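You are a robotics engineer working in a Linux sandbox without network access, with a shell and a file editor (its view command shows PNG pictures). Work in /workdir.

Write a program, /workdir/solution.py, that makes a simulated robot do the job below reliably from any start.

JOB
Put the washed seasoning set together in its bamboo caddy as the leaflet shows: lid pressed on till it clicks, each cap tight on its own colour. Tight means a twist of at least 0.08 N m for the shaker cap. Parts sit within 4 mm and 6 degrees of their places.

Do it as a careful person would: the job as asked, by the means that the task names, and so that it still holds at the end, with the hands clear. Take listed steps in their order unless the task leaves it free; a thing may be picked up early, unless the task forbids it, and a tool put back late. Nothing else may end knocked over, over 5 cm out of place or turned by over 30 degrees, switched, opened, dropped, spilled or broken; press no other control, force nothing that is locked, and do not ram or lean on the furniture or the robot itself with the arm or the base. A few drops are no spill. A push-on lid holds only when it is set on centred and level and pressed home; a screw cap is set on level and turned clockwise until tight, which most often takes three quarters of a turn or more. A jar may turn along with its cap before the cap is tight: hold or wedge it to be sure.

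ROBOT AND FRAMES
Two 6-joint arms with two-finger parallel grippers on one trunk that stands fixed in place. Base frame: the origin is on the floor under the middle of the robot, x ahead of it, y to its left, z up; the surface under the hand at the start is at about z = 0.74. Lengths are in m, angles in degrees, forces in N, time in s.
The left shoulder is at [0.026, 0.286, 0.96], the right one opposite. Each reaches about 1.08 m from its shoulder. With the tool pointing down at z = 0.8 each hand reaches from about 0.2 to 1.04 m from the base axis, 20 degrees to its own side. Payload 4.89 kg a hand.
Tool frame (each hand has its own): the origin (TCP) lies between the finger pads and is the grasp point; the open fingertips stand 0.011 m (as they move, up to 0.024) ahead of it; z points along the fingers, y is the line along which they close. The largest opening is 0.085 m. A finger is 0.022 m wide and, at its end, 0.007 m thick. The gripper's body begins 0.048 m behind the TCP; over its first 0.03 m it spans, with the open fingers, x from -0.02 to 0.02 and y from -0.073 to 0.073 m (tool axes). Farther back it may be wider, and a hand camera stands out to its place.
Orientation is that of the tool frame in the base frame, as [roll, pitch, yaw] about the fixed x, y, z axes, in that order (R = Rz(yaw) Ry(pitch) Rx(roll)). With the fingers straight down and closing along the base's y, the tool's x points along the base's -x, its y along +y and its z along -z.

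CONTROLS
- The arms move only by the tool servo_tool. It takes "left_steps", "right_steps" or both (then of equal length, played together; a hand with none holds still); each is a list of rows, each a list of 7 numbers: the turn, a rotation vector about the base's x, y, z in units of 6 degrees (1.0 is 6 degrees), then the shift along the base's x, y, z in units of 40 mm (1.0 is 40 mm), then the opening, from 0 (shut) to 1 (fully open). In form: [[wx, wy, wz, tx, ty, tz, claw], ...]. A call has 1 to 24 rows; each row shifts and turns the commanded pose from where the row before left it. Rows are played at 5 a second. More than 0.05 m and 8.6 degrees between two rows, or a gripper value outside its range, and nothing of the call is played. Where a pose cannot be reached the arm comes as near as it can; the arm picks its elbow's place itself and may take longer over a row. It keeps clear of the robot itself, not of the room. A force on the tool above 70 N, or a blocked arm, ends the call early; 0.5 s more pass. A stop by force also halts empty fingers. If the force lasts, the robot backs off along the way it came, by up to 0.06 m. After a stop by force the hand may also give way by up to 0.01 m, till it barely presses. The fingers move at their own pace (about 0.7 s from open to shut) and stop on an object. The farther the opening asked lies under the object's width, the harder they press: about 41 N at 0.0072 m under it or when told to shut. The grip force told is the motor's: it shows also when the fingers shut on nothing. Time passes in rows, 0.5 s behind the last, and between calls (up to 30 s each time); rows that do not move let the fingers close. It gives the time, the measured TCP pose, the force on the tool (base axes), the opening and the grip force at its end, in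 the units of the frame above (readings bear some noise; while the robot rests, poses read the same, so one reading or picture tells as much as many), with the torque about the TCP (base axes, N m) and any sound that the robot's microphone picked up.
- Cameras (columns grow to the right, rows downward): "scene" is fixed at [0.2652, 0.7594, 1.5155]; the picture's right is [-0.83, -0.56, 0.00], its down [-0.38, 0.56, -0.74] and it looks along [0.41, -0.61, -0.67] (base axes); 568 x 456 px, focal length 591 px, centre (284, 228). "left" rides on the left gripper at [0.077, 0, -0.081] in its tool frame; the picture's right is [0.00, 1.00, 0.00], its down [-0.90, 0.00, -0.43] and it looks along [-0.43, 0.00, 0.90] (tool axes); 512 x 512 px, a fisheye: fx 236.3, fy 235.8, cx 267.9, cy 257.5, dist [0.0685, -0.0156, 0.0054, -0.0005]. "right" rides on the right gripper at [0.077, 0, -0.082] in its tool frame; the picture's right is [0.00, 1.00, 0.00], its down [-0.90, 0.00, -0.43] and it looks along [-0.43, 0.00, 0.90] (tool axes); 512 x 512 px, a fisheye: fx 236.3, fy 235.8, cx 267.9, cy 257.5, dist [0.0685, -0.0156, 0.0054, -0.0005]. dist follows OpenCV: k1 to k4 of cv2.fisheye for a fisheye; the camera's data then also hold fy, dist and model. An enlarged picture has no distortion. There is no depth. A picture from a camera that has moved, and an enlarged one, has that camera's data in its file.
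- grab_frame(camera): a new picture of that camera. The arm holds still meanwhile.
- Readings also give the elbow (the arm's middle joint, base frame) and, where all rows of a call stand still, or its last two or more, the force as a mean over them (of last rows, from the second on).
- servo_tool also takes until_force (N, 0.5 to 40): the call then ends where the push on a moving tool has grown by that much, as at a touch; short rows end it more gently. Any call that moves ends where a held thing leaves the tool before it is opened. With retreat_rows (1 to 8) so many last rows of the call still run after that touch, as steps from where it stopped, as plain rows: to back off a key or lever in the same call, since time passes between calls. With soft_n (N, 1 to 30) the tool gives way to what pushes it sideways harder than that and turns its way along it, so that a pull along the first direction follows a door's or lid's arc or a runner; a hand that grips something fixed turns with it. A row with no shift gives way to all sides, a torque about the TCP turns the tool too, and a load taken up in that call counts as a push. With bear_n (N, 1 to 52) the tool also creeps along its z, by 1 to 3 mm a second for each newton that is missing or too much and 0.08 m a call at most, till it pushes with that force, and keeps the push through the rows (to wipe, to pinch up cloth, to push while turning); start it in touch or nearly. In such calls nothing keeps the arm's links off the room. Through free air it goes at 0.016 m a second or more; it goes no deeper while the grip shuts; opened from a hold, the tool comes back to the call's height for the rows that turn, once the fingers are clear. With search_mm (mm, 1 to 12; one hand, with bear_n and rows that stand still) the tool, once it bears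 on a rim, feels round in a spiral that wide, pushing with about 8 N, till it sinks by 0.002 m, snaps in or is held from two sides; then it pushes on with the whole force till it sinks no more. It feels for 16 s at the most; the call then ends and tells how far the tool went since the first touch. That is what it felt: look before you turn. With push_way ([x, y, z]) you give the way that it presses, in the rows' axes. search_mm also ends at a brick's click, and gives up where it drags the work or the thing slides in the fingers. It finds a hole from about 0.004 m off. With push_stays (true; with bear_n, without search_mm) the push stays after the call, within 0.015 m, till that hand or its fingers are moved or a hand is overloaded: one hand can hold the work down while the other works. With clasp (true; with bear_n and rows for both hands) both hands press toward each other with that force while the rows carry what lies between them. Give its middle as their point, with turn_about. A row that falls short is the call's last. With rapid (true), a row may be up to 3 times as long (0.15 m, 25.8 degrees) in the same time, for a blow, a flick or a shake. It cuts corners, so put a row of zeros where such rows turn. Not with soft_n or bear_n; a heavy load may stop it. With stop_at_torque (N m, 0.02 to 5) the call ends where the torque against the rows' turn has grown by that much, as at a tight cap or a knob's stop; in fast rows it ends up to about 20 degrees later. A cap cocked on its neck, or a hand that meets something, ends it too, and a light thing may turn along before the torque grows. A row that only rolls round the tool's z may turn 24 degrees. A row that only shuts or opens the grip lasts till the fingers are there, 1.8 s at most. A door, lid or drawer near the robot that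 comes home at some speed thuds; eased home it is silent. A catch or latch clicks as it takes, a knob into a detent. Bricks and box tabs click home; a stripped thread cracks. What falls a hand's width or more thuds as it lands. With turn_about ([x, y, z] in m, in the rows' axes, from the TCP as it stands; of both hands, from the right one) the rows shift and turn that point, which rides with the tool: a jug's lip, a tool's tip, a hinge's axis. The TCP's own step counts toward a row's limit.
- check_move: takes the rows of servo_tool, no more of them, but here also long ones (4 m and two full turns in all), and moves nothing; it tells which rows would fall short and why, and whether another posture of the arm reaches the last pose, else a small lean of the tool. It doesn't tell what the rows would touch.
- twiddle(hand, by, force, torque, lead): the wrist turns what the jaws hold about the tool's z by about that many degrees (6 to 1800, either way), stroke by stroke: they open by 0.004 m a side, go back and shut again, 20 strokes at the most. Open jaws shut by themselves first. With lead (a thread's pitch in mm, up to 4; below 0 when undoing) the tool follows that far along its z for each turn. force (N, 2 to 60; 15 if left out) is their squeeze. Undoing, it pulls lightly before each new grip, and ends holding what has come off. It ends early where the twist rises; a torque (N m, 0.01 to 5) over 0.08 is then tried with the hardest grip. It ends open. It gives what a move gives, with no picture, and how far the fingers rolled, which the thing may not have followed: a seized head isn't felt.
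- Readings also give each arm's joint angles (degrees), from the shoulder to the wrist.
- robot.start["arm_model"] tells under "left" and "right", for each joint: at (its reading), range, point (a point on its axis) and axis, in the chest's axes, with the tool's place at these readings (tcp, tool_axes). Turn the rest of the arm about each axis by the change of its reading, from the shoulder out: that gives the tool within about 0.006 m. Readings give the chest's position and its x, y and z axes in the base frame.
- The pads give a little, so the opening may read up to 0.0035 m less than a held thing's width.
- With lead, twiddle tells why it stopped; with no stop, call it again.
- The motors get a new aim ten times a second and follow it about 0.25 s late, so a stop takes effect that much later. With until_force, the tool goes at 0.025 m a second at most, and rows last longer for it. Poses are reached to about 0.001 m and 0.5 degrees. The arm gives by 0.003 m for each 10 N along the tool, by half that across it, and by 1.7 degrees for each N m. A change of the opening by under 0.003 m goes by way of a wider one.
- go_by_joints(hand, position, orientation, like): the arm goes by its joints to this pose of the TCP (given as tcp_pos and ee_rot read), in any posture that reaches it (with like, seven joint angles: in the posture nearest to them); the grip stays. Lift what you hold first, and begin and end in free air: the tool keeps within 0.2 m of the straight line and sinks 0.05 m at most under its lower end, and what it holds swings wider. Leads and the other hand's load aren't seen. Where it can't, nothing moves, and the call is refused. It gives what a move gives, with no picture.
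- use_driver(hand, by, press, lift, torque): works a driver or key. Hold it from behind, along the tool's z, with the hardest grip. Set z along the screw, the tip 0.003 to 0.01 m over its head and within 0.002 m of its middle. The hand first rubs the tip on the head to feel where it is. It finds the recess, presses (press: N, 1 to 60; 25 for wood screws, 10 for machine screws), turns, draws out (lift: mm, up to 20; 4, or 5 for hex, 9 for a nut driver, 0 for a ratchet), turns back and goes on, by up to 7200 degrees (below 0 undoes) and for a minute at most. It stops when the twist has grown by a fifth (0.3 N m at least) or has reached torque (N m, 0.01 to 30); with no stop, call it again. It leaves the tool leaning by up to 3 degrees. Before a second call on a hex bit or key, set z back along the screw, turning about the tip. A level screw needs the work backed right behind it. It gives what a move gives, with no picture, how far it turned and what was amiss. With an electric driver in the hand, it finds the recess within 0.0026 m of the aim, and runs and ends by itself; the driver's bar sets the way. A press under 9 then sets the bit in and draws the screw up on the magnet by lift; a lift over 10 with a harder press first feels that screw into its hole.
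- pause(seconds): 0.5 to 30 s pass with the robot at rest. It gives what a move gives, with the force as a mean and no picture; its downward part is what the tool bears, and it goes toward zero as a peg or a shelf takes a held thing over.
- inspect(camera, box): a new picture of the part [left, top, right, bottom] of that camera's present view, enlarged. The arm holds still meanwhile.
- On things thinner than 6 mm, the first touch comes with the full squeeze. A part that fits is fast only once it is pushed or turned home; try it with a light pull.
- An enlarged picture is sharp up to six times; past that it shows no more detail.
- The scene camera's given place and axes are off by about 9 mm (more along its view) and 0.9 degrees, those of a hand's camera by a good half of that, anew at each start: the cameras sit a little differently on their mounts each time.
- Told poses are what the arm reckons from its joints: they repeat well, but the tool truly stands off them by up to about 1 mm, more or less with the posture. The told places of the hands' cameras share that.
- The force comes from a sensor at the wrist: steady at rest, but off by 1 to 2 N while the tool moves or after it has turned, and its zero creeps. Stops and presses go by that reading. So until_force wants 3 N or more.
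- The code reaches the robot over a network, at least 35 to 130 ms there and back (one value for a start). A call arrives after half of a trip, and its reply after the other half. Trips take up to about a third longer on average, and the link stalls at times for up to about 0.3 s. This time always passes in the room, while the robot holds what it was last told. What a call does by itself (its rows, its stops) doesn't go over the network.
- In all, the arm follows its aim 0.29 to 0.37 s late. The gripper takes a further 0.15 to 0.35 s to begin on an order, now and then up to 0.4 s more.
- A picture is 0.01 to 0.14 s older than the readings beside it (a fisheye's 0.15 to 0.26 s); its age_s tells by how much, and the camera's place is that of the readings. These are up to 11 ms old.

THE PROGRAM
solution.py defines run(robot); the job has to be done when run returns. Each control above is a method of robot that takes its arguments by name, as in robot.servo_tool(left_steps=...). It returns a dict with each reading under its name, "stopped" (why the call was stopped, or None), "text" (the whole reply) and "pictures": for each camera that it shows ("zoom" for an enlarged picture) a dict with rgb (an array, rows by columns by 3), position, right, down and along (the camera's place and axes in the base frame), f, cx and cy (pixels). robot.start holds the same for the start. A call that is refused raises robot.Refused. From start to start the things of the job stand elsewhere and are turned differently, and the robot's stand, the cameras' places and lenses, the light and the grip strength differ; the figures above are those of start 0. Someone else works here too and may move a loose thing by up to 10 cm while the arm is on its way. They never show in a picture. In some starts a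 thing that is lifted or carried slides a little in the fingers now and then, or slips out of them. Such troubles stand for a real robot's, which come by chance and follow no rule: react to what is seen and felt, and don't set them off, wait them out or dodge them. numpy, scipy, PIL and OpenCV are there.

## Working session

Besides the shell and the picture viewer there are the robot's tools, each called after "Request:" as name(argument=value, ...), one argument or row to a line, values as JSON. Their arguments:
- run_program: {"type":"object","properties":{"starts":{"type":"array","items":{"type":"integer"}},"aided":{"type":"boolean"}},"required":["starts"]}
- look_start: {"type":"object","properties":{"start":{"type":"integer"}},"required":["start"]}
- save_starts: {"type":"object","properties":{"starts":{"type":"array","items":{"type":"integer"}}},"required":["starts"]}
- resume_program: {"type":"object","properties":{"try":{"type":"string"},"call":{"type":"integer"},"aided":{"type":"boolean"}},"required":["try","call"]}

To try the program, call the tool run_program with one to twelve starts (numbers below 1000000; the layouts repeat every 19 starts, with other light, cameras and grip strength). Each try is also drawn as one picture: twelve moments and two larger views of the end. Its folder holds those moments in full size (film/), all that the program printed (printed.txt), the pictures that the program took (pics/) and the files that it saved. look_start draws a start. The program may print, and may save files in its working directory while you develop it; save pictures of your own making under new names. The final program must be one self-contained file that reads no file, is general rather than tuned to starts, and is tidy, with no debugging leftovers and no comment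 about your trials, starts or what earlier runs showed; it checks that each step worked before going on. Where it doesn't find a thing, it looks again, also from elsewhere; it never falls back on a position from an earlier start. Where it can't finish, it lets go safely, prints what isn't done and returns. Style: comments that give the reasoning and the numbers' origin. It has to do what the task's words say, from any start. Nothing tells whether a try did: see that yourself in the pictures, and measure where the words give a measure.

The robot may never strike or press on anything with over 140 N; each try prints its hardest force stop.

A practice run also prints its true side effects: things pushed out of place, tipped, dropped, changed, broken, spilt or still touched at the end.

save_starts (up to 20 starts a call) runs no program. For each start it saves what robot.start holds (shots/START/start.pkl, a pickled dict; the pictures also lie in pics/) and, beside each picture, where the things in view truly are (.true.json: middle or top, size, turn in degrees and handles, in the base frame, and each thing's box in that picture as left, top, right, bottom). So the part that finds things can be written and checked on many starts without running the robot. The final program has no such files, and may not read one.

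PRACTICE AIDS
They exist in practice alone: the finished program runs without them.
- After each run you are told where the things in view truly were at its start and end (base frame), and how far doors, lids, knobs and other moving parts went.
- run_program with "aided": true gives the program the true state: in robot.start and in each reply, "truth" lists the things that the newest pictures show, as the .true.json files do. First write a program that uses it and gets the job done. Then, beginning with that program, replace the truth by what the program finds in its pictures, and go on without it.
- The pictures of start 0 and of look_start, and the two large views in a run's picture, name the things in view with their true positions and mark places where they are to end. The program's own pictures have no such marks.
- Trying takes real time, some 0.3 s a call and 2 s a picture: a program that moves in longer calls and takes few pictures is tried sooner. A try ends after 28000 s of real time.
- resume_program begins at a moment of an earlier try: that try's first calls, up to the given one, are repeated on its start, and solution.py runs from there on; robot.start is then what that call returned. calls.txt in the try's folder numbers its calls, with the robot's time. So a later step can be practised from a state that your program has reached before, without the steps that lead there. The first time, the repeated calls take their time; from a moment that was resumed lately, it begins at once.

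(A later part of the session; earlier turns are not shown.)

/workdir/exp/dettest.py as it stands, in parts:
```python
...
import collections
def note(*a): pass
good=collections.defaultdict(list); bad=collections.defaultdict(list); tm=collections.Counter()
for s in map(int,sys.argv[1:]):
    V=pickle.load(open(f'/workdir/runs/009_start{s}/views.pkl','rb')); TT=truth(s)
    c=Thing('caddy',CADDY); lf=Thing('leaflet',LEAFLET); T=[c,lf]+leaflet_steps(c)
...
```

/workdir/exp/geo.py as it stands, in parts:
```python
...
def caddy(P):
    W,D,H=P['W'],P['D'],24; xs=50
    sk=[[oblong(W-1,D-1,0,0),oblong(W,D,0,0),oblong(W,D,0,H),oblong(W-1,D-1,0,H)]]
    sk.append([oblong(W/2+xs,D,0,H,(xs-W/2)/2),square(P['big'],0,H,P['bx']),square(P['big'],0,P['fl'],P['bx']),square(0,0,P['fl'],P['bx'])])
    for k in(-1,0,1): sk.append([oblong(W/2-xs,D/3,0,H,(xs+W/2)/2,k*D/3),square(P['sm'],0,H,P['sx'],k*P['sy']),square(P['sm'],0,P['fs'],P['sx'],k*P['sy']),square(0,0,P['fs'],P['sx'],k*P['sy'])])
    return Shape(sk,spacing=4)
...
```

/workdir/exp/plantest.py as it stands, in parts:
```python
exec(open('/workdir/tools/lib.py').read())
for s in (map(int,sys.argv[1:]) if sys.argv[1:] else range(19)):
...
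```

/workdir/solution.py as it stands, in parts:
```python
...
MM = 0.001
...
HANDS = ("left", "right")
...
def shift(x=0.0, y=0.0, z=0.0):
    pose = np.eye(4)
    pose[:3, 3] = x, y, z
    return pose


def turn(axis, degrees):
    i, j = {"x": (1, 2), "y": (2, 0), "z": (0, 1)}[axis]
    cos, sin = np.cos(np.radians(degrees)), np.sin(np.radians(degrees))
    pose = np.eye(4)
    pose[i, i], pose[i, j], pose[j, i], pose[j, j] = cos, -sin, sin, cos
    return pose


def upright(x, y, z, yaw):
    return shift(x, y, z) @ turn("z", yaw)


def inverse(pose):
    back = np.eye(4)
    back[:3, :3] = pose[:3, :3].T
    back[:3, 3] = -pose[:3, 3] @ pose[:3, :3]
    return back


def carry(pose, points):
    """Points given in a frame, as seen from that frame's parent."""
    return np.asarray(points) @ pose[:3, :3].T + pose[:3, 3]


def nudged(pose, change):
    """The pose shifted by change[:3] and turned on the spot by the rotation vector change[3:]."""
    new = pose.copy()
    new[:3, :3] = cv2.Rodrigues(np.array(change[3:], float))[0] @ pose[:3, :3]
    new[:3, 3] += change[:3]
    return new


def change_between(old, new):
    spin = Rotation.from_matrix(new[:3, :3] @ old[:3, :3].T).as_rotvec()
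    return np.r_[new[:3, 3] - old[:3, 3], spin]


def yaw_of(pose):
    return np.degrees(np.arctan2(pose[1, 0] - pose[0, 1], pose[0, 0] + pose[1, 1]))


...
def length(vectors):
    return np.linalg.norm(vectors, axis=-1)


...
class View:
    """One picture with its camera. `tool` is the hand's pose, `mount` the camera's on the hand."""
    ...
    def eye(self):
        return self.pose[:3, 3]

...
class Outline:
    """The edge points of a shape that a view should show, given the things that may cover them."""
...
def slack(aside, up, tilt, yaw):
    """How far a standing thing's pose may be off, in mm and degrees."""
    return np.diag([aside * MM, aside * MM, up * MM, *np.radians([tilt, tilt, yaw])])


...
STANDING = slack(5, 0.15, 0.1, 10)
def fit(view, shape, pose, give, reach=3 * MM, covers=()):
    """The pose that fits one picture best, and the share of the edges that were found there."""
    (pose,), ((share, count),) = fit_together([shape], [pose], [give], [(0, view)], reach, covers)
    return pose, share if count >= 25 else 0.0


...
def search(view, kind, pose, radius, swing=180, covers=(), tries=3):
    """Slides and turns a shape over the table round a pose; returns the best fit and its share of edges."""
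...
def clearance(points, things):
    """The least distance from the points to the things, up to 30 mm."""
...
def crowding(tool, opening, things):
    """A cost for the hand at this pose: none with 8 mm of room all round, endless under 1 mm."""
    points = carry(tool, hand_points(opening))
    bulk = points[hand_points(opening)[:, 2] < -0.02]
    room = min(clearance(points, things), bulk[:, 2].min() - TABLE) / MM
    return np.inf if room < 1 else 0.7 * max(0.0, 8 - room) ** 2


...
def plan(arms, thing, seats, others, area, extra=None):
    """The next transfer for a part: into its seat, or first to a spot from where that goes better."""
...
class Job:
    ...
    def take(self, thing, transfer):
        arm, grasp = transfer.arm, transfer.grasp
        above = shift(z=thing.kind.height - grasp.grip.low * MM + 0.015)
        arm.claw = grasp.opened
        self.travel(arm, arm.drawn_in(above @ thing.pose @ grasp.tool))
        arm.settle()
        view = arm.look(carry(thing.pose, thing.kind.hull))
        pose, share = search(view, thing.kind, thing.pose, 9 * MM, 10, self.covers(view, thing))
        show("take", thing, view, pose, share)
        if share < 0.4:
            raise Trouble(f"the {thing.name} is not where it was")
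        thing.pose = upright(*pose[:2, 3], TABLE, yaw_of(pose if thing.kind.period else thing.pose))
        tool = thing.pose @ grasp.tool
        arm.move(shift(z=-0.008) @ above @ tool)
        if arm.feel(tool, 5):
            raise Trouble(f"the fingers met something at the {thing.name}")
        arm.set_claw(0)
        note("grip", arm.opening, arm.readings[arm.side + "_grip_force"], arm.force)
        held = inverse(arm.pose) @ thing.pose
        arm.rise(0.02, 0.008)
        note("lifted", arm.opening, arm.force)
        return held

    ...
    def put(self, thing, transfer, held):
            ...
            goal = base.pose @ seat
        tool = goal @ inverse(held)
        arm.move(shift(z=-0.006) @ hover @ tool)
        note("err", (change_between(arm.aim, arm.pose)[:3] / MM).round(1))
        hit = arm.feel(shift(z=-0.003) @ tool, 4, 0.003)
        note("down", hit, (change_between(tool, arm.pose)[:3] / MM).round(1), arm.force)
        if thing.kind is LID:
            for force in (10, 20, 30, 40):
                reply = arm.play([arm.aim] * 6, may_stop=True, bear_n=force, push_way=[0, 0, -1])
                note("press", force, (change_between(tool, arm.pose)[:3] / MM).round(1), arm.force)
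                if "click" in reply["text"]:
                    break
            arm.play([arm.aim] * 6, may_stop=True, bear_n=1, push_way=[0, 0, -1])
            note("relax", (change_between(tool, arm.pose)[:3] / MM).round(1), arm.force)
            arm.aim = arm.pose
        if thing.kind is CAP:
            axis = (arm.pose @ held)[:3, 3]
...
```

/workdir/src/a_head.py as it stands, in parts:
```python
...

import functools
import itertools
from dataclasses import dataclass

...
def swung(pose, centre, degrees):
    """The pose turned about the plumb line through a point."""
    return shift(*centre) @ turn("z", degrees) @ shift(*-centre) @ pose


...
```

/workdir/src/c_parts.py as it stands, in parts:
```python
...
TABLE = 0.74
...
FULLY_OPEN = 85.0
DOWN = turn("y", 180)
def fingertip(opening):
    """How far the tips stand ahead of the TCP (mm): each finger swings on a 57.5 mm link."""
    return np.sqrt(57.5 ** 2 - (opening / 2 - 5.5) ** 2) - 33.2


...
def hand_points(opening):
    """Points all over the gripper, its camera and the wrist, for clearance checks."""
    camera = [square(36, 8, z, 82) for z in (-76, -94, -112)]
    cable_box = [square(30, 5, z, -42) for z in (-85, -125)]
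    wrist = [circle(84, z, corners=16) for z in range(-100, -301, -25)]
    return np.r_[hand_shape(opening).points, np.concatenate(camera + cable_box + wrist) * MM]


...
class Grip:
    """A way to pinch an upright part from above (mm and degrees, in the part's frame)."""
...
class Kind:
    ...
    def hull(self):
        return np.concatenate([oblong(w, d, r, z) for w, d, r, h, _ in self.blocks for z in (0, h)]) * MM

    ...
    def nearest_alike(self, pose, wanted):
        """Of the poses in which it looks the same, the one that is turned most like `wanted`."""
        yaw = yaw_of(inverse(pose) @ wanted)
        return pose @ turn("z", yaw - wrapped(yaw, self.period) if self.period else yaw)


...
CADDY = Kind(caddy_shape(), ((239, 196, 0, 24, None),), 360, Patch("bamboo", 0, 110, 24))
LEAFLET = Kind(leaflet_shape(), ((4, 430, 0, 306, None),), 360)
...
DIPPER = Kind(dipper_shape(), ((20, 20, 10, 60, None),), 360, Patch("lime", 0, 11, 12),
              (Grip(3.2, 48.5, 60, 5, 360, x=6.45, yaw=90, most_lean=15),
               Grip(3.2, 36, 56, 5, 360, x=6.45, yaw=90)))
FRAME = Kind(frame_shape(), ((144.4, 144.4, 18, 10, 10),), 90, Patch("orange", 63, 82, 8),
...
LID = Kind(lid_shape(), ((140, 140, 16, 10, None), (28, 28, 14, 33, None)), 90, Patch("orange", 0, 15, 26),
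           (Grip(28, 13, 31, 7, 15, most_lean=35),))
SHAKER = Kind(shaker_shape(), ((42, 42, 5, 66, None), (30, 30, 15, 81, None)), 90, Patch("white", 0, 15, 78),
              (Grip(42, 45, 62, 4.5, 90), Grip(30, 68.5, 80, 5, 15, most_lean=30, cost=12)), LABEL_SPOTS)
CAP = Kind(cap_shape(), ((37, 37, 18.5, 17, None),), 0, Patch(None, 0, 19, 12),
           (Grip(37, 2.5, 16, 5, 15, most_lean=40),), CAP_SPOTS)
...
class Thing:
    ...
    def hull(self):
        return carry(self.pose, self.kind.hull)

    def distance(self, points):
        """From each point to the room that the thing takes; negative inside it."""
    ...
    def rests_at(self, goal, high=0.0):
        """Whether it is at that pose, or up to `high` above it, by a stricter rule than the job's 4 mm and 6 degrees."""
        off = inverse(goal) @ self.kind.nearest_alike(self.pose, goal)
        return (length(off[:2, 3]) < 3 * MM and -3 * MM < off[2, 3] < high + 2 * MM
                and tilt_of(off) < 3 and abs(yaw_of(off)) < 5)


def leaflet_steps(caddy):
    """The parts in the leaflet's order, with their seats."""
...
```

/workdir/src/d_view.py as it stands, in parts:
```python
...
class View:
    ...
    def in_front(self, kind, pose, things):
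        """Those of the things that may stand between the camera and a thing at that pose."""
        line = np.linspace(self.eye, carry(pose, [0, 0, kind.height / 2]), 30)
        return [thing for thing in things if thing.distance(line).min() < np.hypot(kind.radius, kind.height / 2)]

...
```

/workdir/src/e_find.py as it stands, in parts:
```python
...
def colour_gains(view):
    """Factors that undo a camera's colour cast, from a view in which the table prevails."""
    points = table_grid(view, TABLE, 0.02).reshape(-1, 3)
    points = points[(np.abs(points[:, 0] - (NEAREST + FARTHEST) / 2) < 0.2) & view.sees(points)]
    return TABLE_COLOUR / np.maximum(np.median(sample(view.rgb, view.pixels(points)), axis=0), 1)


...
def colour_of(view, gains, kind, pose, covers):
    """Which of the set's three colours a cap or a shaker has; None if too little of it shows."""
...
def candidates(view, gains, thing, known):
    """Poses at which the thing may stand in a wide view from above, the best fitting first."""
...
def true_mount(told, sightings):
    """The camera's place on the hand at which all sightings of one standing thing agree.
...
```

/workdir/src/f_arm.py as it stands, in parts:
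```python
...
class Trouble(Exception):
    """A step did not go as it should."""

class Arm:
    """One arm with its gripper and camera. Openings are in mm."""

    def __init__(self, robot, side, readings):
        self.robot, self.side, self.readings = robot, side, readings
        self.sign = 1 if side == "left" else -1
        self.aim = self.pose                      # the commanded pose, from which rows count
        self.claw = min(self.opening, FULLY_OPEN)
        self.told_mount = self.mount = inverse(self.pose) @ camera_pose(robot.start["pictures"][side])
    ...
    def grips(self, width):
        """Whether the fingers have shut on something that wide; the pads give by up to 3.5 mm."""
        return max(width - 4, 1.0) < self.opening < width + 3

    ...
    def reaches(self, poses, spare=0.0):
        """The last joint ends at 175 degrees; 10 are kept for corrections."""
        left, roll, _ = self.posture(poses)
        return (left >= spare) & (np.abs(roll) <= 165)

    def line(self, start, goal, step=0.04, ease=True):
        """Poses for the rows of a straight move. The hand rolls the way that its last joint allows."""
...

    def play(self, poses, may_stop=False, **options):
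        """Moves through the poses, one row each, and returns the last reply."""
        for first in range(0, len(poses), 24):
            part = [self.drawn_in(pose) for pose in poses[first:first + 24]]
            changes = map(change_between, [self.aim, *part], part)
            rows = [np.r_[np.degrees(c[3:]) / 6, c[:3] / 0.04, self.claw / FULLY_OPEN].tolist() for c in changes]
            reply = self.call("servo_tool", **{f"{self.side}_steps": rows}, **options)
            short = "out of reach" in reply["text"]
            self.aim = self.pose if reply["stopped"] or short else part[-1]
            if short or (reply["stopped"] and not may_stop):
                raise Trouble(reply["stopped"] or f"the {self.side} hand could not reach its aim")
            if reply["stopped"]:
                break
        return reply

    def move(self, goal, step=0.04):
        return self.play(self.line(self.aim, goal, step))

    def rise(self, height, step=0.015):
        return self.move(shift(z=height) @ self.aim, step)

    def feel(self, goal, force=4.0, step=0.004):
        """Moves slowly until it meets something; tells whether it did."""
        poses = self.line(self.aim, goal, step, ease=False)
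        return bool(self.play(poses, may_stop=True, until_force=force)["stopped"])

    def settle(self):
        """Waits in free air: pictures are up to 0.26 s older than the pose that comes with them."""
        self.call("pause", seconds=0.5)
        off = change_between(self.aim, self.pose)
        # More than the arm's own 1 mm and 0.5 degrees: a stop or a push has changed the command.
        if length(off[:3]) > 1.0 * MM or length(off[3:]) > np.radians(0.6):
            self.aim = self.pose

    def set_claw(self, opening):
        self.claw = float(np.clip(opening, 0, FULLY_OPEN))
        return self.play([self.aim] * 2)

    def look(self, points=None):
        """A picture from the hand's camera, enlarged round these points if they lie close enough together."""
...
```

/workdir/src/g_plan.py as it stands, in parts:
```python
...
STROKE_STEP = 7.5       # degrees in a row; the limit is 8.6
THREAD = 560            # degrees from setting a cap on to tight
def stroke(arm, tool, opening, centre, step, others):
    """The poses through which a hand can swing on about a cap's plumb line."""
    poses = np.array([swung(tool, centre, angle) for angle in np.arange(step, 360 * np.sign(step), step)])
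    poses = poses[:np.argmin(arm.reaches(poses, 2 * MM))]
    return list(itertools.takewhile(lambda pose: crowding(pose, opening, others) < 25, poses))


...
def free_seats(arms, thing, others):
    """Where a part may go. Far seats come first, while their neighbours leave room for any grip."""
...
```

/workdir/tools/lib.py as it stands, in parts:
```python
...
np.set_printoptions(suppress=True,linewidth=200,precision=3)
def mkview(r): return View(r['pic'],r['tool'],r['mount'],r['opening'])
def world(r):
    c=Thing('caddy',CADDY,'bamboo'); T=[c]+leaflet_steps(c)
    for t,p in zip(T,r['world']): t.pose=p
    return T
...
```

```bash
cd /workdir && python3 - <<'EOF'
s=open('src/c_parts.py').read()
s=s.replace("               Grip(3.2, 36, 56, 5, 360, x=6.45, yaw=90)))","               Grip(3.2, 36, 56, 5, 360, x=6.45, yaw=90),\n               Grip(9.7, 36, 56, 5, 360, x=6.45, cost=8)))")
open('src/c_parts.py','w').write(s)
EOF
export OMP_NUM_THREADS=1 OPENBLAS_NUM_THREADS=1; python3 exp/plantest.py 15 17
cat > src/h_scene.py <<'EOF'
# ---------------------------------------------------------------- knowing where things are

FOUND = 0.55        # share of its edges by which a thing is known in a close view; it mostly shows over 0.8
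LOOKOUT = 0.31      # the hand's height over the table for a wide view; it clears the leaflet's top
# Where the camera goes (x, y). The first four show the whole table, the others show it from elsewhere.
LOOKOUTS = [(0.78, y) for y in (0.15, 0.45, -0.15, -0.45)]
MORE_LOOKOUTS = [(x, y) for x in (0.62, 0.9) for y in (0.6, 0.3, 0.0, -0.3, -0.6)]


class Scene:
    """The arms and the things on the table: finds the things and moves the hands clear of them."""

    def __init__(self, robot):
        readings = dict(robot.start)
        self.arms = [Arm(robot, side, readings) for side in HANDS]
        self.caddy, self.leaflet = Thing("caddy", CADDY), Thing("leaflet", LEAFLET)
        self.parts = leaflet_steps(self.caddy)
        self.things = [self.caddy, self.leaflet, *self.parts]
        self.carried = None     # the transfer under way while a hand holds a part

    def others(self, *left_out):
        return [thing for thing in self.things if thing.found and thing not in left_out]

    def load_of(self, arm):
        return self.carried.thing if self.carried and self.carried.arm is arm else None

    def travel(self, arm, goal):
        for other in self.arms:
            if other is not arm:
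                self.park(other)
        self.fly(arm, goal)

    def park(self, arm):
        """Takes a hand to its own end of the table, unless it is out of the way already."""
        if arm.sign * arm.aim[1, 3] < 0.45:
            self.fly(arm, shift(0.68, 0.52 * arm.sign, TABLE + 0.2) @ DOWN)

    def fly(self, arm, goal):
        """Straight up, across above all parts, and straight down to the goal."""
        load = self.load_of(arm)
        points = np.r_[hand_points(round(max(arm.opening, 0))), hand_points(round(arm.claw))]
        if load:
            points = np.r_[points, carry(inverse(self.carried.grasp.tool), load.kind.hull)]
        floor = max([TABLE + SHAKER.height] + [part.hull[:, 2].max() for part in self.others(load, self.leaflet)]) + 0.015

        def aloft(pose):
            return shift(z=max(0.0, floor - carry(pose, points)[:, 2].min())) @ pose

        def room(poses):
            return min(clearance(carry(pose, points), self.others(self.caddy, *self.parts)) for pose in poses)

        # Where the hand or its load would swing too near the leaflet, the way bends toward the robot.
        up, over = aloft(arm.aim), aloft(goal)
        for back in (0, 0.05, 0.1, 0.15, 0.2):
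            stops = [up, shift(-back) @ up, shift(-back) @ over, over] if back else [up, over]
            across = [aloft(pose) for leg in itertools.pairwise(stops) for pose in arm.line(*leg)]
            if room(across) > 0.7 * room([up, over]):
                break
        arm.play(arm.line(arm.aim, up, 0.03) + across + arm.line(over, goal, 0.03))
        arm.settle()
        if load:
            load.pose = arm.pose @ inverse(self.carried.grasp.tool)

    def look_down(self, x, y):
        """Takes a free hand's camera over that spot, the fingers toward the middle, and returns the arm."""
        arm = min(self.arms, key=lambda arm: (self.load_of(arm) is not None, -arm.sign * y))
        if self.caddy.found and not arm.calibrated:
            self.calibrate(arm)
        arm.claw = FULLY_OPEN
        self.travel(arm, upright(x, y, TABLE + LOOKOUT, -90 * arm.sign) @ DOWN @ shift(-arm.mount[0, 3]))
        return arm

    def find_missing(self):
        """Looks for the caddy, then for the leaflet and the parts, from as many places as it takes."""
        for group in ([self.caddy], self.parts):
            missing = [thing for thing in group if not thing.found]
            lookouts = LOOKOUTS + MORE_LOOKOUTS
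            last_seen = [thing.pose[:2, 3] for thing in missing if thing.pose is not None]
            if last_seen:
                lookouts.sort(key=lambda spot: length(spot - last_seen[0]))
            while missing:
                if not lookouts:
                    raise GiveUp(f"the {missing[0].name} is nowhere to be seen")
                self.discover(self.look_down(*lookouts.pop(0)), missing)
                missing = [thing for thing in missing if not thing.found]
            if not self.leaflet.found:
                self.find_leaflet()

    def discover(self, arm, missing):
        """Picks likely places from a wide view, and makes sure of each in an enlarged one."""
        wide = arm.look()
        gains = colour_gains(wide)
        show("wide", self.caddy, wide, np.eye(4), 0)  #dev
        for sought in {(thing.kind, thing.kind.patch.colour or thing.colour): thing for thing in missing}.values():
            kind = sought.kind
            for guess in candidates(wide, gains, sought, self.others()):
                if all(thing.found for thing in missing if thing.kind is kind):
                    break
                view = arm.look(carry(guess, kind.hull))
                covers = view.in_front(kind, guess, self.others())
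                pose, share = search(view, kind, guess, 4 * MM, 180 if kind is DIPPER else 6, FROM_AFAR, covers)
                colour = colour_of(view, gains, kind, pose, covers) if kind.paint else None
                show("seek", sought, view, pose, share)  #dev
                thing = next((t for t in missing if not t.found and t.kind is kind and t.colour == colour), None)
                taken = any(other.distance(carry(pose, [0, 0, 8 * MM])) < 0 for other in self.others())
                if thing and share > FOUND and not taken and Outline(view, kind.shape, pose, covers).share_seen > 0.7:
                    self.place(thing, upright(*pose[:2, 3], TABLE, yaw_of(pose)))

    def place(self, thing, pose):
        """Notes where a thing is. What sits in the caddy has gone where the caddy went."""
        if thing is self.caddy and not thing.found:
            for part in self.parts:
                if part.seated:
                    part.pose, part.found = pose @ inverse(thing.pose) @ part.pose, True
        thing.pose, thing.found = pose, True

    def lose(self, thing):
        """Marks a thing that isn't where it was, so that it is looked for."""
        lost = [self.caddy, *(part for part in self.parts if part.seated)] if thing.seated or thing is self.caddy else [thing]
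        for each in lost:
            each.found = False
        raise Trouble(f"the {thing.name} is not where it was")

    def find_leaflet(self):
        """The leaflet's board faces the robot from behind the caddy, leaning back by 30 degrees."""
        arm = self.arms[0]
        if not arm.calibrated:
            self.calibrate(arm)
        x, y = self.caddy.pose[:2, 3]
        for aside in (0, 0.2, -0.2):
            self.travel(arm, shift(x - 0.05, y + aside, TABLE + LOOKOUT) @ turn("y", -35) @ DOWN)
            view = arm.look()
            pose, share = search(view, LEAFLET, shift(x + 0.25, y + aside, TABLE) @ turn("y", 30), 0.14, 25, FROM_AFAR)
            show("leaf", self.leaflet, view, pose, share)  #dev
            # Its printed grid lets a wrong pose show up to 0.7 of the edges.
            if share > 0.75:
                return self.place(self.leaflet, pose)
        raise GiveUp("the leaflet is nowhere to be seen")

    def calibrate(self, arm):
        """Finds the camera's true place on the hand from four views of the caddy.

        Turning the hand reveals the camera's offset; changing height and place reveals its slant.
        """
        sightings, pose = [], self.caddy.pose
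        middle = shift(*pose[:2, 3], TABLE)
        arm.claw = FULLY_OPEN
        for x, y, z, yaw in ((-0.08, 0.06, 0.28, -130), (0.0, -0.02, 0.15, -45), (-0.03, 0.0, 0.24, 45), (0.0, 0.0, 0.16, 130)):
            self.travel(arm, middle @ upright(x, y * arm.sign, z, yaw * arm.sign) @ DOWN)
            view = arm.look(carry(pose, CADDY.hull))
            pose, share = search(view, CADDY, pose, 0.03, 4, FROM_AFAR, view.in_front(CADDY, pose, self.others(self.caddy)))
            show("cal", self.caddy, view, pose, share)  #dev
            if share < FOUND:
                self.lose(self.caddy)
            sightings.append((view.tool, inverse(view.pose) @ pose))
        mount, self.caddy.pose, miss = true_mount(arm.told_mount, sightings)
        note("mount", arm.side, _d(arm.told_mount, mount), miss)  #dev
        if miss > 1.5 * MM:
            self.lose(self.caddy)
        arm.mount, arm.calibrated = mount, True

    def measure(self, arm, thing, give=STANDING, about=None):
        """A close look at a thing, or at its part round a point. Returns the pose seen, or None."""
        points = carry(thing.pose, thing.kind.shape.points)
        view = arm.look(points[length(points - (thing.pose[:3, 3] if about is None else about)) < 0.095])
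        covers = view.in_front(thing.kind, thing.pose, self.others(thing))
        pose, share = fit(view, thing.kind.shape, thing.pose, give, 4 * MM, covers)
        if share < 0.8:
            pose, share = max((pose, share), search(view, thing.kind, thing.pose, 0.015, 15, give, covers), key=lambda item: item[1])
        show("meas", thing, view, pose, share)  #dev
        return thing.kind.nearest_alike(pose, thing.pose) if share > FOUND else None

    def confirm(self, arm, thing, about=None):
        """Brings a resting thing's pose up to date. Its height and slant are known better than they are seen."""
        pose = self.measure(arm, thing, STANDING, about)
        if pose is None:
            self.lose(thing)
        thing.pose = nudged(thing.pose, change_between(thing.pose, pose) * [1, 1, 0, 0, 0, 1])

    def check_around(self, arm, spot, left_out):
        """Makes sure that the loose things near a spot have not been moved, as far as they show."""
        view = arm.look()
        for thing in self.others(self.leaflet, *left_out):
            if not thing.seated and thing.distance(spot) < 0.15:
                covers = view.in_front(thing.kind, thing.pose, self.others(thing))
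                if Outline(view, thing.kind.shape, thing.pose, covers).share_seen > 0.6:
                    pose, share = fit(view, thing.kind.shape, thing.pose, STANDING, 4 * MM, covers)
                    if share < 0.55: show("near", thing, view, pose, share)  #dev
                    if share < 0.35:
                        self.lose(thing)


EOF
cat > src/i_job.py <<'EOF'
# ---------------------------------------------------------------- the job

TIGHT = 0.15        # N m: the 0.08 asked for, with room for the sensor's noise of 0.03
PITCH = 2.7 * MM
PUSH_DOWN = {"push_way": [0, 0, -1], "may_stop": True}


class Job(Scene):
    def __init__(self, robot):
        super().__init__(robot)
        self.area = None        # the table between the parts' first places, where one may be set down
        self.missed = 0         # how often the present part has met something above its seat

    def assemble(self):
        """Does the next step that is due, again and again. After a trouble it backs off and looks anew."""
        troubles = collections.Counter()
        while True:
            part = next((part for part in self.parts if not part.seated), None)
            try:
                self.find_missing()
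                if self.area is None:
                    self.area = cv2.convexHull(np.float32([each.pose[:2, 3] for each in self.parts]))[:, 0]
                if part:
                    self.bring(part)
                elif self.review():
                    return
            except Trouble as trouble:
                print(f"Trouble: {trouble}.")
                note("TROUBLE", trouble)  #dev
                self.back_off()
            troubles[part] += 1
            if troubles[part] > 10:
                raise GiveUp("ten tries at one step have failed")

    def bring(self, part):
        """Carries a part to its seat, or to a place on the way."""
        thing = self.carried.thing if self.carried else part
        others = self.others(thing)
        goals = free_seats(self.arms, thing, others) if thing is part else []
        transfer = plan(self.arms, thing, goals, others, self.area, self.carried)
        if transfer is None:
            raise GiveUp(f"no hand can bring the {thing.name} to its place")
        note("PLAN", thing.name, transfer.arm.side, transfer.grasp.lean, transfer.grasp.grip.width, transfer.seat is not None, round(transfer.cost))  #dev
        if not transfer.arm.calibrated:
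            self.calibrate(transfer.arm)
        if not self.carried:
            self.take(transfer)
        self.carried = transfer
        self.put(transfer)

    def take(self, transfer):
        thing, arm, grasp = transfer.thing, transfer.arm, transfer.grasp
        clear = shift(z=self.lift_clear(thing, thing.pose @ grasp.tool, grasp))
        arm.claw = grasp.opened
        self.travel(arm, shift(z=0.012) @ clear @ thing.pose @ grasp.tool)
        self.check_around(arm, thing.pose[:3, 3], [thing])
        self.confirm(arm, thing)
        tool = thing.pose @ grasp.tool
        if not arm.reaches(tool) or crowding(tool, grasp.opened, self.others(thing)) == np.inf:
            raise Trouble(f"the {thing.name} needs another grasp")
        arm.move(clear @ tool)
        if arm.feel(tool, 5):
            raise Trouble(f"the fingers met something at the {thing.name}")
        arm.set_claw(0)
        note("grip", arm.opening, arm.readings[arm.side + "_grip_force"], arm.force)  #dev
        if not arm.grips(grasp.grip.width):
            arm.set_claw(max(grasp.opened, arm.opening + 8))
            raise Trouble(f"the fingers missed the {thing.name}")
        transfer.grasp = replace(grasp, tool=inverse(thing.pose) @ arm.pose)
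        self.carried, self.missed = transfer, 0
        arm.rise(0.02, 0.008)

    @staticmethod
    def lift_clear(thing, tool, grasp):
        """How far the open hand has to rise from this pose till it is 5 mm above the thing."""
        return thing.hull[:, 2].max() - carry(tool, hand_points(grasp.opened))[:, 2].min() + 5 * MM

    def measure_load(self, transfer):
        """Sees how the part lies in the fingers. Between flat pads it can slide two ways and pivot."""
        thing, arm, grasp = transfer.thing, transfer.arm, transfer.grasp
        if not arm.grips(grasp.grip.width):
            raise Trouble(f"the {thing.name} has slipped out")
        points = thing.kind.shape.points
        points = carry(arm.pose @ inverse(grasp.tool), points[length(points) < 0.095])
        best = None, 0.0
        for slide, pivot in ((1.2, 1), (6, 8), (12, 25)):
            view = arm.look(np.concatenate([points + slide * MM * way for way in (*np.eye(3), *-np.eye(3))]))
            before, axes = view.tool @ inverse(grasp.tool), view.tool[:3, :3]
            pads = carry(view.tool, [0, 0, (fingertip(grasp.grip.width) - 8) * MM])
            spins = axes * np.radians([0.7, pivot, 0.7])
            give = np.block([[axes * [slide * MM, 0.6 * MM, slide * MM], np.cross(spins.T, before[:3, 3] - pads).T],
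                             [np.zeros((3, 3)), spins]])
            pose, share = fit(view, thing.kind.shape, before, give, (2 + 1.5 * slide) * MM)
            thing.pose = before  #dev
            show("held", thing, view, pose, share)  #dev
            if share > best[1] + 0.04:
                best = inverse(thing.kind.nearest_alike(pose, before)) @ view.tool, share
            if best[1] > 0.8:
                break
        if best[1] < FOUND:
            raise Trouble(f"the {thing.name} can't be made out in the hand")
        transfer.grasp = replace(grasp, tool=best[0])
        thing.pose = arm.pose @ inverse(best[0])

    def put(self, transfer):
        thing, arm, seat = transfer.thing, transfer.arm, transfer.seat
        entry = 0.0 if seat is None else thing.depth
        self.travel(arm, shift(z=entry + 0.022) @ transfer.goal @ transfer.grasp.tool)
        if seat is None:
            self.check_around(arm, transfer.goal[:3, 3], [thing])
        # One camera sees both the part and what it goes into, so most of the camera's errors cancel.
        self.measure_load(transfer)
        if seat is not None:
            self.confirm(arm, thing.base, transfer.goal[:3, 3])
            transfer.goal = thing.base.pose @ seat
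        tool = transfer.goal @ transfer.grasp.tool
        change = change_between(arm.aim, tool)
        if length(change[:2]) > 0.012 or length(change[3:]) > np.radians(6) or not arm.reaches(tool):
            raise Trouble(f"the {thing.name} has to be lined up anew")
        if self.missed > 1:
            # A second look alone hasn't helped: try 1 mm to each side in turn.
            tool = shift(*carry(turn("z", 90 * self.missed), [MM, 0, 0])) @ tool
        arm.move(shift(z=entry + 0.01) @ tool)
        touched = arm.feel(shift(z=-8 * MM) @ tool)
        high = arm.pose[2, 3] - tool[2, 3]
        note("down", touched, _d(tool, arm.pose), arm.force)  #dev
        if not arm.grips(transfer.grasp.grip.width):
            raise Trouble(f"the {thing.name} has slipped out")
        # Every rim that a part can catch on is at least 5 mm above its seat.
        if not touched or high > thing.proud * (seat is not None) + 2.6 * MM:
            self.missed += 1
            raise Trouble(f"the {thing.name} stopped {high / MM:.0f} mm above its place")
        thing.pose = transfer.goal
        if seat is not None and thing.kind is LID:
            self.press_home(arm)
        if seat is not None and thing.kind is CAP:
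            self.screw_on(transfer)
        self.let_go(transfer)

    def let_go(self, transfer):
        """Opens the hand, draws it off, and checks where the part has come to rest."""
        thing, arm, grasp = transfer.thing, transfer.arm, transfer.grasp
        arm.set_claw(grasp.opened)
        self.carried = None
        arm.rise(self.lift_clear(thing, arm.pose, grasp) + 0.025)
        arm.settle()
        pose = self.measure(arm, thing, slack(2, 2, 1.5, 3))
        if pose is None:
            self.lose(thing)
        thing.pose = pose
        if thing.rests_at(upright(*pose[:2, 3], transfer.goal[2, 3], yaw_of(pose))):
            thing.pose = upright(*pose[:2, 3], transfer.goal[2, 3], yaw_of(pose))
        if transfer.seat is not None:
            if not thing.rests_at(transfer.goal):
                raise Trouble(f"the {thing.name} doesn't sit right")
            thing.pose, thing.seated = thing.kind.nearest_alike(thing.pose, thing.base.pose), True

    def press_home(self, arm):
        """Presses the lid down by its knob until it is heard to snap, which takes under 20 N."""
        for force in (26, 38, 50):
            heard = arm.play([arm.aim] * 8, bear_n=force, **PUSH_DOWN)["text"]
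            note("press", force, arm.pose[:3, 3], arm.force)  #dev
            snapped = "snap" in heard or "click" in heard
            if snapped:
                break
        # The push outlasts the call, so it is eased off before the fingers open.
        arm.play([arm.aim] * 6, bear_n=1, **PUSH_DOWN)
        arm.aim = arm.pose
        if not snapped:
            self.missed += 1
            raise Trouble("the lid did not click")

    def screw_on(self, transfer):
        """Turns a cap till it is tight. Its square pocket keeps the shaker from turning along."""
        arm, centre = transfer.arm, (transfer.arm.aim @ inverse(transfer.grasp.tool))[:3, 3]
        others, height = self.others(transfer.thing), arm.pose[2, 3]

        def way(step):
            return stroke(arm, arm.aim, transfer.grasp.opened, centre, step, others)

        def swing(poses, **options):
            before = arm.pose
            reply = arm.play(poses, **options)
            angle = -np.degrees(change_between(before, arm.pose)[5])
            note("screw", round(turned + angle), (arm.pose[:3, 3] - [*centre[:2], height]).round(4), arm.force, arm.twist)  #dev
            return angle, bool(reply["stopped"])

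        turned, at_rest = 0.0, arm.twist
        while turned < 2 * THREAD:
            if len(way(-STROKE_STEP)) < 3:
                arm.set_claw(transfer.grasp.opened)
                arm.aim = arm.pose
                sunk = min(PITCH * turned / 360, transfer.thing.proud)
                arm.move(shift(z=height - sunk - arm.pose[2, 3]) @ arm.aim)
                arm.play(way(STROKE_STEP))
                at_rest = arm.twist
                arm.set_claw(0)
                if not arm.grips(transfer.grasp.grip.width):
                    raise Trouble(f"the {transfer.thing.name} has come off its neck")
            # Two rows of each stroke are kept back for the test below.
            rest = np.clip(TIGHT - (arm.twist - at_rest), 0.07, TIGHT)
            angle, stopped = swing(way(-STROKE_STEP)[:-2][:22], bear_n=3, stop_at_torque=float(rest), **PUSH_DOWN)
            turned += angle
            if stopped:
                # A stop lets the twist go. The cap is tight if a slow turn meets the full twist again at once.
                angle, stopped = swing([swung(arm.aim, centre, -1.5 * row) for row in range(1, 11)],
                                       stop_at_torque=TIGHT - 0.02, may_stop=True)
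                turned += angle
                if stopped:
                    # The shaker has turned by 4 degrees into its pocket's walls; this sets it straight again.
                    swing([swung(arm.aim, centre, angle) for angle in (2, 4)])
                    return
        raise Trouble(f"the {transfer.thing.name} does not get tight")

    def back_off(self):
        """After a trouble: notes a part that was lost, and lifts the hands straight up out of the work."""
        if self.carried and not self.carried.arm.grips(self.carried.grasp.grip.width):
            self.carried.thing.found = False
            self.carried = None
        for arm in self.arms:
            lift = TABLE + 0.17 - arm.aim[2, 3]
            if lift > 0:
                with contextlib.suppress(Trouble):
                    arm.rise(lift)
                    arm.settle()

    def review(self):
        """A last look from above. Parts that don't sit right after all are due again."""
        arm = self.look_down(*self.caddy.pose[:2, 3] + [0, 0.0])
        self.confirm(arm, self.caddy)
        for part in self.parts:
            pose = self.measure(arm, part, slack(2, 1, 1, 3))
            if pose is not None:
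                part.pose = pose
            note("review", part.name, pose is not None and any(part.rests_at(part.base.pose @ seat) for seat in part.seats))  #dev
        return True

    def leave(self):
        """Sets down what a hand still holds and takes both hands away."""
        with contextlib.suppress(Trouble, GiveUp):
            if self.carried:
                self.bring(None)
        for arm in self.arms:
            with contextlib.suppress(Trouble):
                self.park(arm)


def run(robot):
    job = Job(robot)
    _STATE["job"] = job  #dev
    try:
        job.assemble()
    except GiveUp as reason:
        undone = ", ".join(part.name for part in job.parts if not part.seated)
        print(f"Stopped, since {reason}. Not in place: {undone or 'nothing'}.")
    job.leave()
EOF
cat > src/z_dev.py <<'EOF'


# ======================================================================== DEV ONLY
import pickle, time, traceback
_LOG = open("log.txt", "w")
_VIEWS = []
_STATE = {"n": 0, "t": 0, "truth": None}
np.set_printoptions(suppress=True, linewidth=200)


def note(*a):
    print(f"[{_STATE['n']} {_STATE['t']:.0f}s]", *a, file=_LOG, flush=True)


def _d(a, b):
    return (change_between(a, b) * [1e3, 1e3, 1e3, 57.3, 57.3, 57.3]).round(1)


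def show(tag, thing, view, pose, share):
    ref = inverse(view.tool) if tag == "held" else np.eye(4)
    note(f"  v{len(_VIEWS)}", tag, thing.name, "%.2f" % share, "F" if "dist" in view.lens else "", _d(ref @ thing.pose, ref @ pose) if thing.pose is not None and tag not in ("seek", "wide") else (pose[:3, 3].round(3).tolist(), round(yaw_of(pose))))
    job = _STATE["job"]
    pic = dict(view.lens)
    pic["rgb"] = cv2.imencode(".png", np.uint8(pic["rgb"]))[1]
    _VIEWS.append(dict(tag=tag, name=thing.name, index=job.things.index(thing), pic=pic, tool=view.tool, mount=view.mount, opening=view.opening,
                       pose=pose, prior=thing.pose, share=share, world=[t.pose for t in job.things], found=[t.found for t in job.things], seated=[t.seated for t in job.things],
                       mounts=[a.mount for a in job.arms], n=_STATE["n"]))


class _Spy:
    def __init__(self, robot):
        self._robot, self.start, self.Refused = robot, robot.start, robot.Refused

    def __getattr__(self, name):
        def call(**kw):
            r = getattr(self._robot, name)(**kw)
            _STATE["n"] += 1
            _STATE["t"] = r.get("t", _STATE["t"])
            odd = [k for k in r["text"].split("\n") if not k.startswith(("left_", "right_", "t:", "chest", "left joints", "right joints", "taken")) and "times" not in k and "as much as was asked" not in k]
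            if odd:
                note("   !", name, odd)
            return r
        return call


_run = run


def run(robot):
    t0 = time.time()
    try:
        _run(_Spy(robot))
    except Exception:
        note(traceback.format_exc())
        print("CRASH", traceback.format_exc()[-300:])
    note("END real %.0f cpu %.0f" % (time.time() - t0, time.process_time()))
    pickle.dump(_VIEWS, open("views.pkl", "wb"))
EOF
cat > build.sh <<'EOF'
#!/bin/bash
# ./build.sh dev|final [extra.py] -> solution.py ; lines ending in #dev are dropped from the final build
cd /workdir
if [ "$1" = dev ]; then cat src/[a-z]_*.py > solution.py; else cat src/[a-y]_*.py | grep -v '#dev$' > solution.py; fi
[ -n "$2" ] && cat $2 >> solution.py; python3 -c "import ast;ast.parse(open('solution.py').read())"
EOF
python3 - <<'EOF'
s=open('src/f_arm.py').read()
s=s.replace('''class Arm:''','''class GiveUp(Exception):
    """The job cannot be finished."""


class Arm:''')
open('src/f_arm.py','w').write(s)
s=open('tools/lib.py').read()
s=s.replace("def mkview(r): return View(r['pic'],","def note(*a): pass\ndef mkview(r):\n    if r['pic']['rgb'].ndim<3: r['pic']['rgb']=cv2.imdecode(r['pic']['rgb'],1)\n    return View(r['pic'],")
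s=s.replace("c=Thing('caddy',CADDY,'bamboo'); T=[c]+leaflet_steps(c)","c=Thing('caddy',CADDY); T=[c,Thing('leaflet',LEAFLET)]+leaflet_steps(c)").replace("for t,p in zip(T,r['world']): t.pose=p","for t,p,f,se in zip(T,r['world'],r['found'],r['seated']): t.pose,t.found,t.seated=p,f,se")
open('tools/lib.py','w').write(s)
EOF
./build.sh dev; python3 -m pyflakes solution.py 2>&1 | head; df -h /workdir | tail -1; du -sh runs
```

```text
15 tu:L0 we:L0 cu:R0>L0* cu:L0 cu:L0 cu:R-15 di:R-40>L0(12) fr:L0 li:L0 sh:R0 sh:R10 sh:R-20* ca:R0 ca:L-10(19) ca:L-30(25) 15s
17 tu:L0 we:L0 cu:R0 cu:R0 cu:L0 cu:R0 di:L-5*>L0(13) fr:L0 li:L0 sh:R0 sh:R0 sh:R0 ca:R0 ca:L0 ca:R0 16s
python3.13: No module named pyflakes
/dev/vda        252G  1.8G   80G   3% /
331M	runs
```

```bash
cd /workdir && sed -i 's/^import functools/import collections\nimport contextlib\nimport functools/; s/^from dataclasses import dataclass/from dataclasses import dataclass, replace/' src/a_head.py && cat > tools/names.py <<'EOF'
import ast,builtins,symtable,sys,re
src=open('/workdir/solution.py').read(); top=symtable.symtable(src,'s','exec')
defined={s.get_name() for s in top.get_symbols() if s.is_assigned() or s.is_imported()}|set(dir(builtins)); used=set()
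def walk(t):
    for s in t.get_symbols():
        if s.is_global() and s.is_referenced(): used.add(s.get_name())
    for c in t.get_children(): walk(c)
walk(top); print('undefined',used-defined,'unused',defined-used-set(dir(builtins))-{'run'})
print('unused defs',[n.name for n in ast.walk(ast.parse(src)) if isinstance(n,ast.FunctionDef) and len(re.findall(r'\b'+n.name+r'\b',src))<2])
EOF
./build.sh dev; python3 tools/names.py
```

```text
undefined set() unused set()
unused defs ['__getattr__']
```

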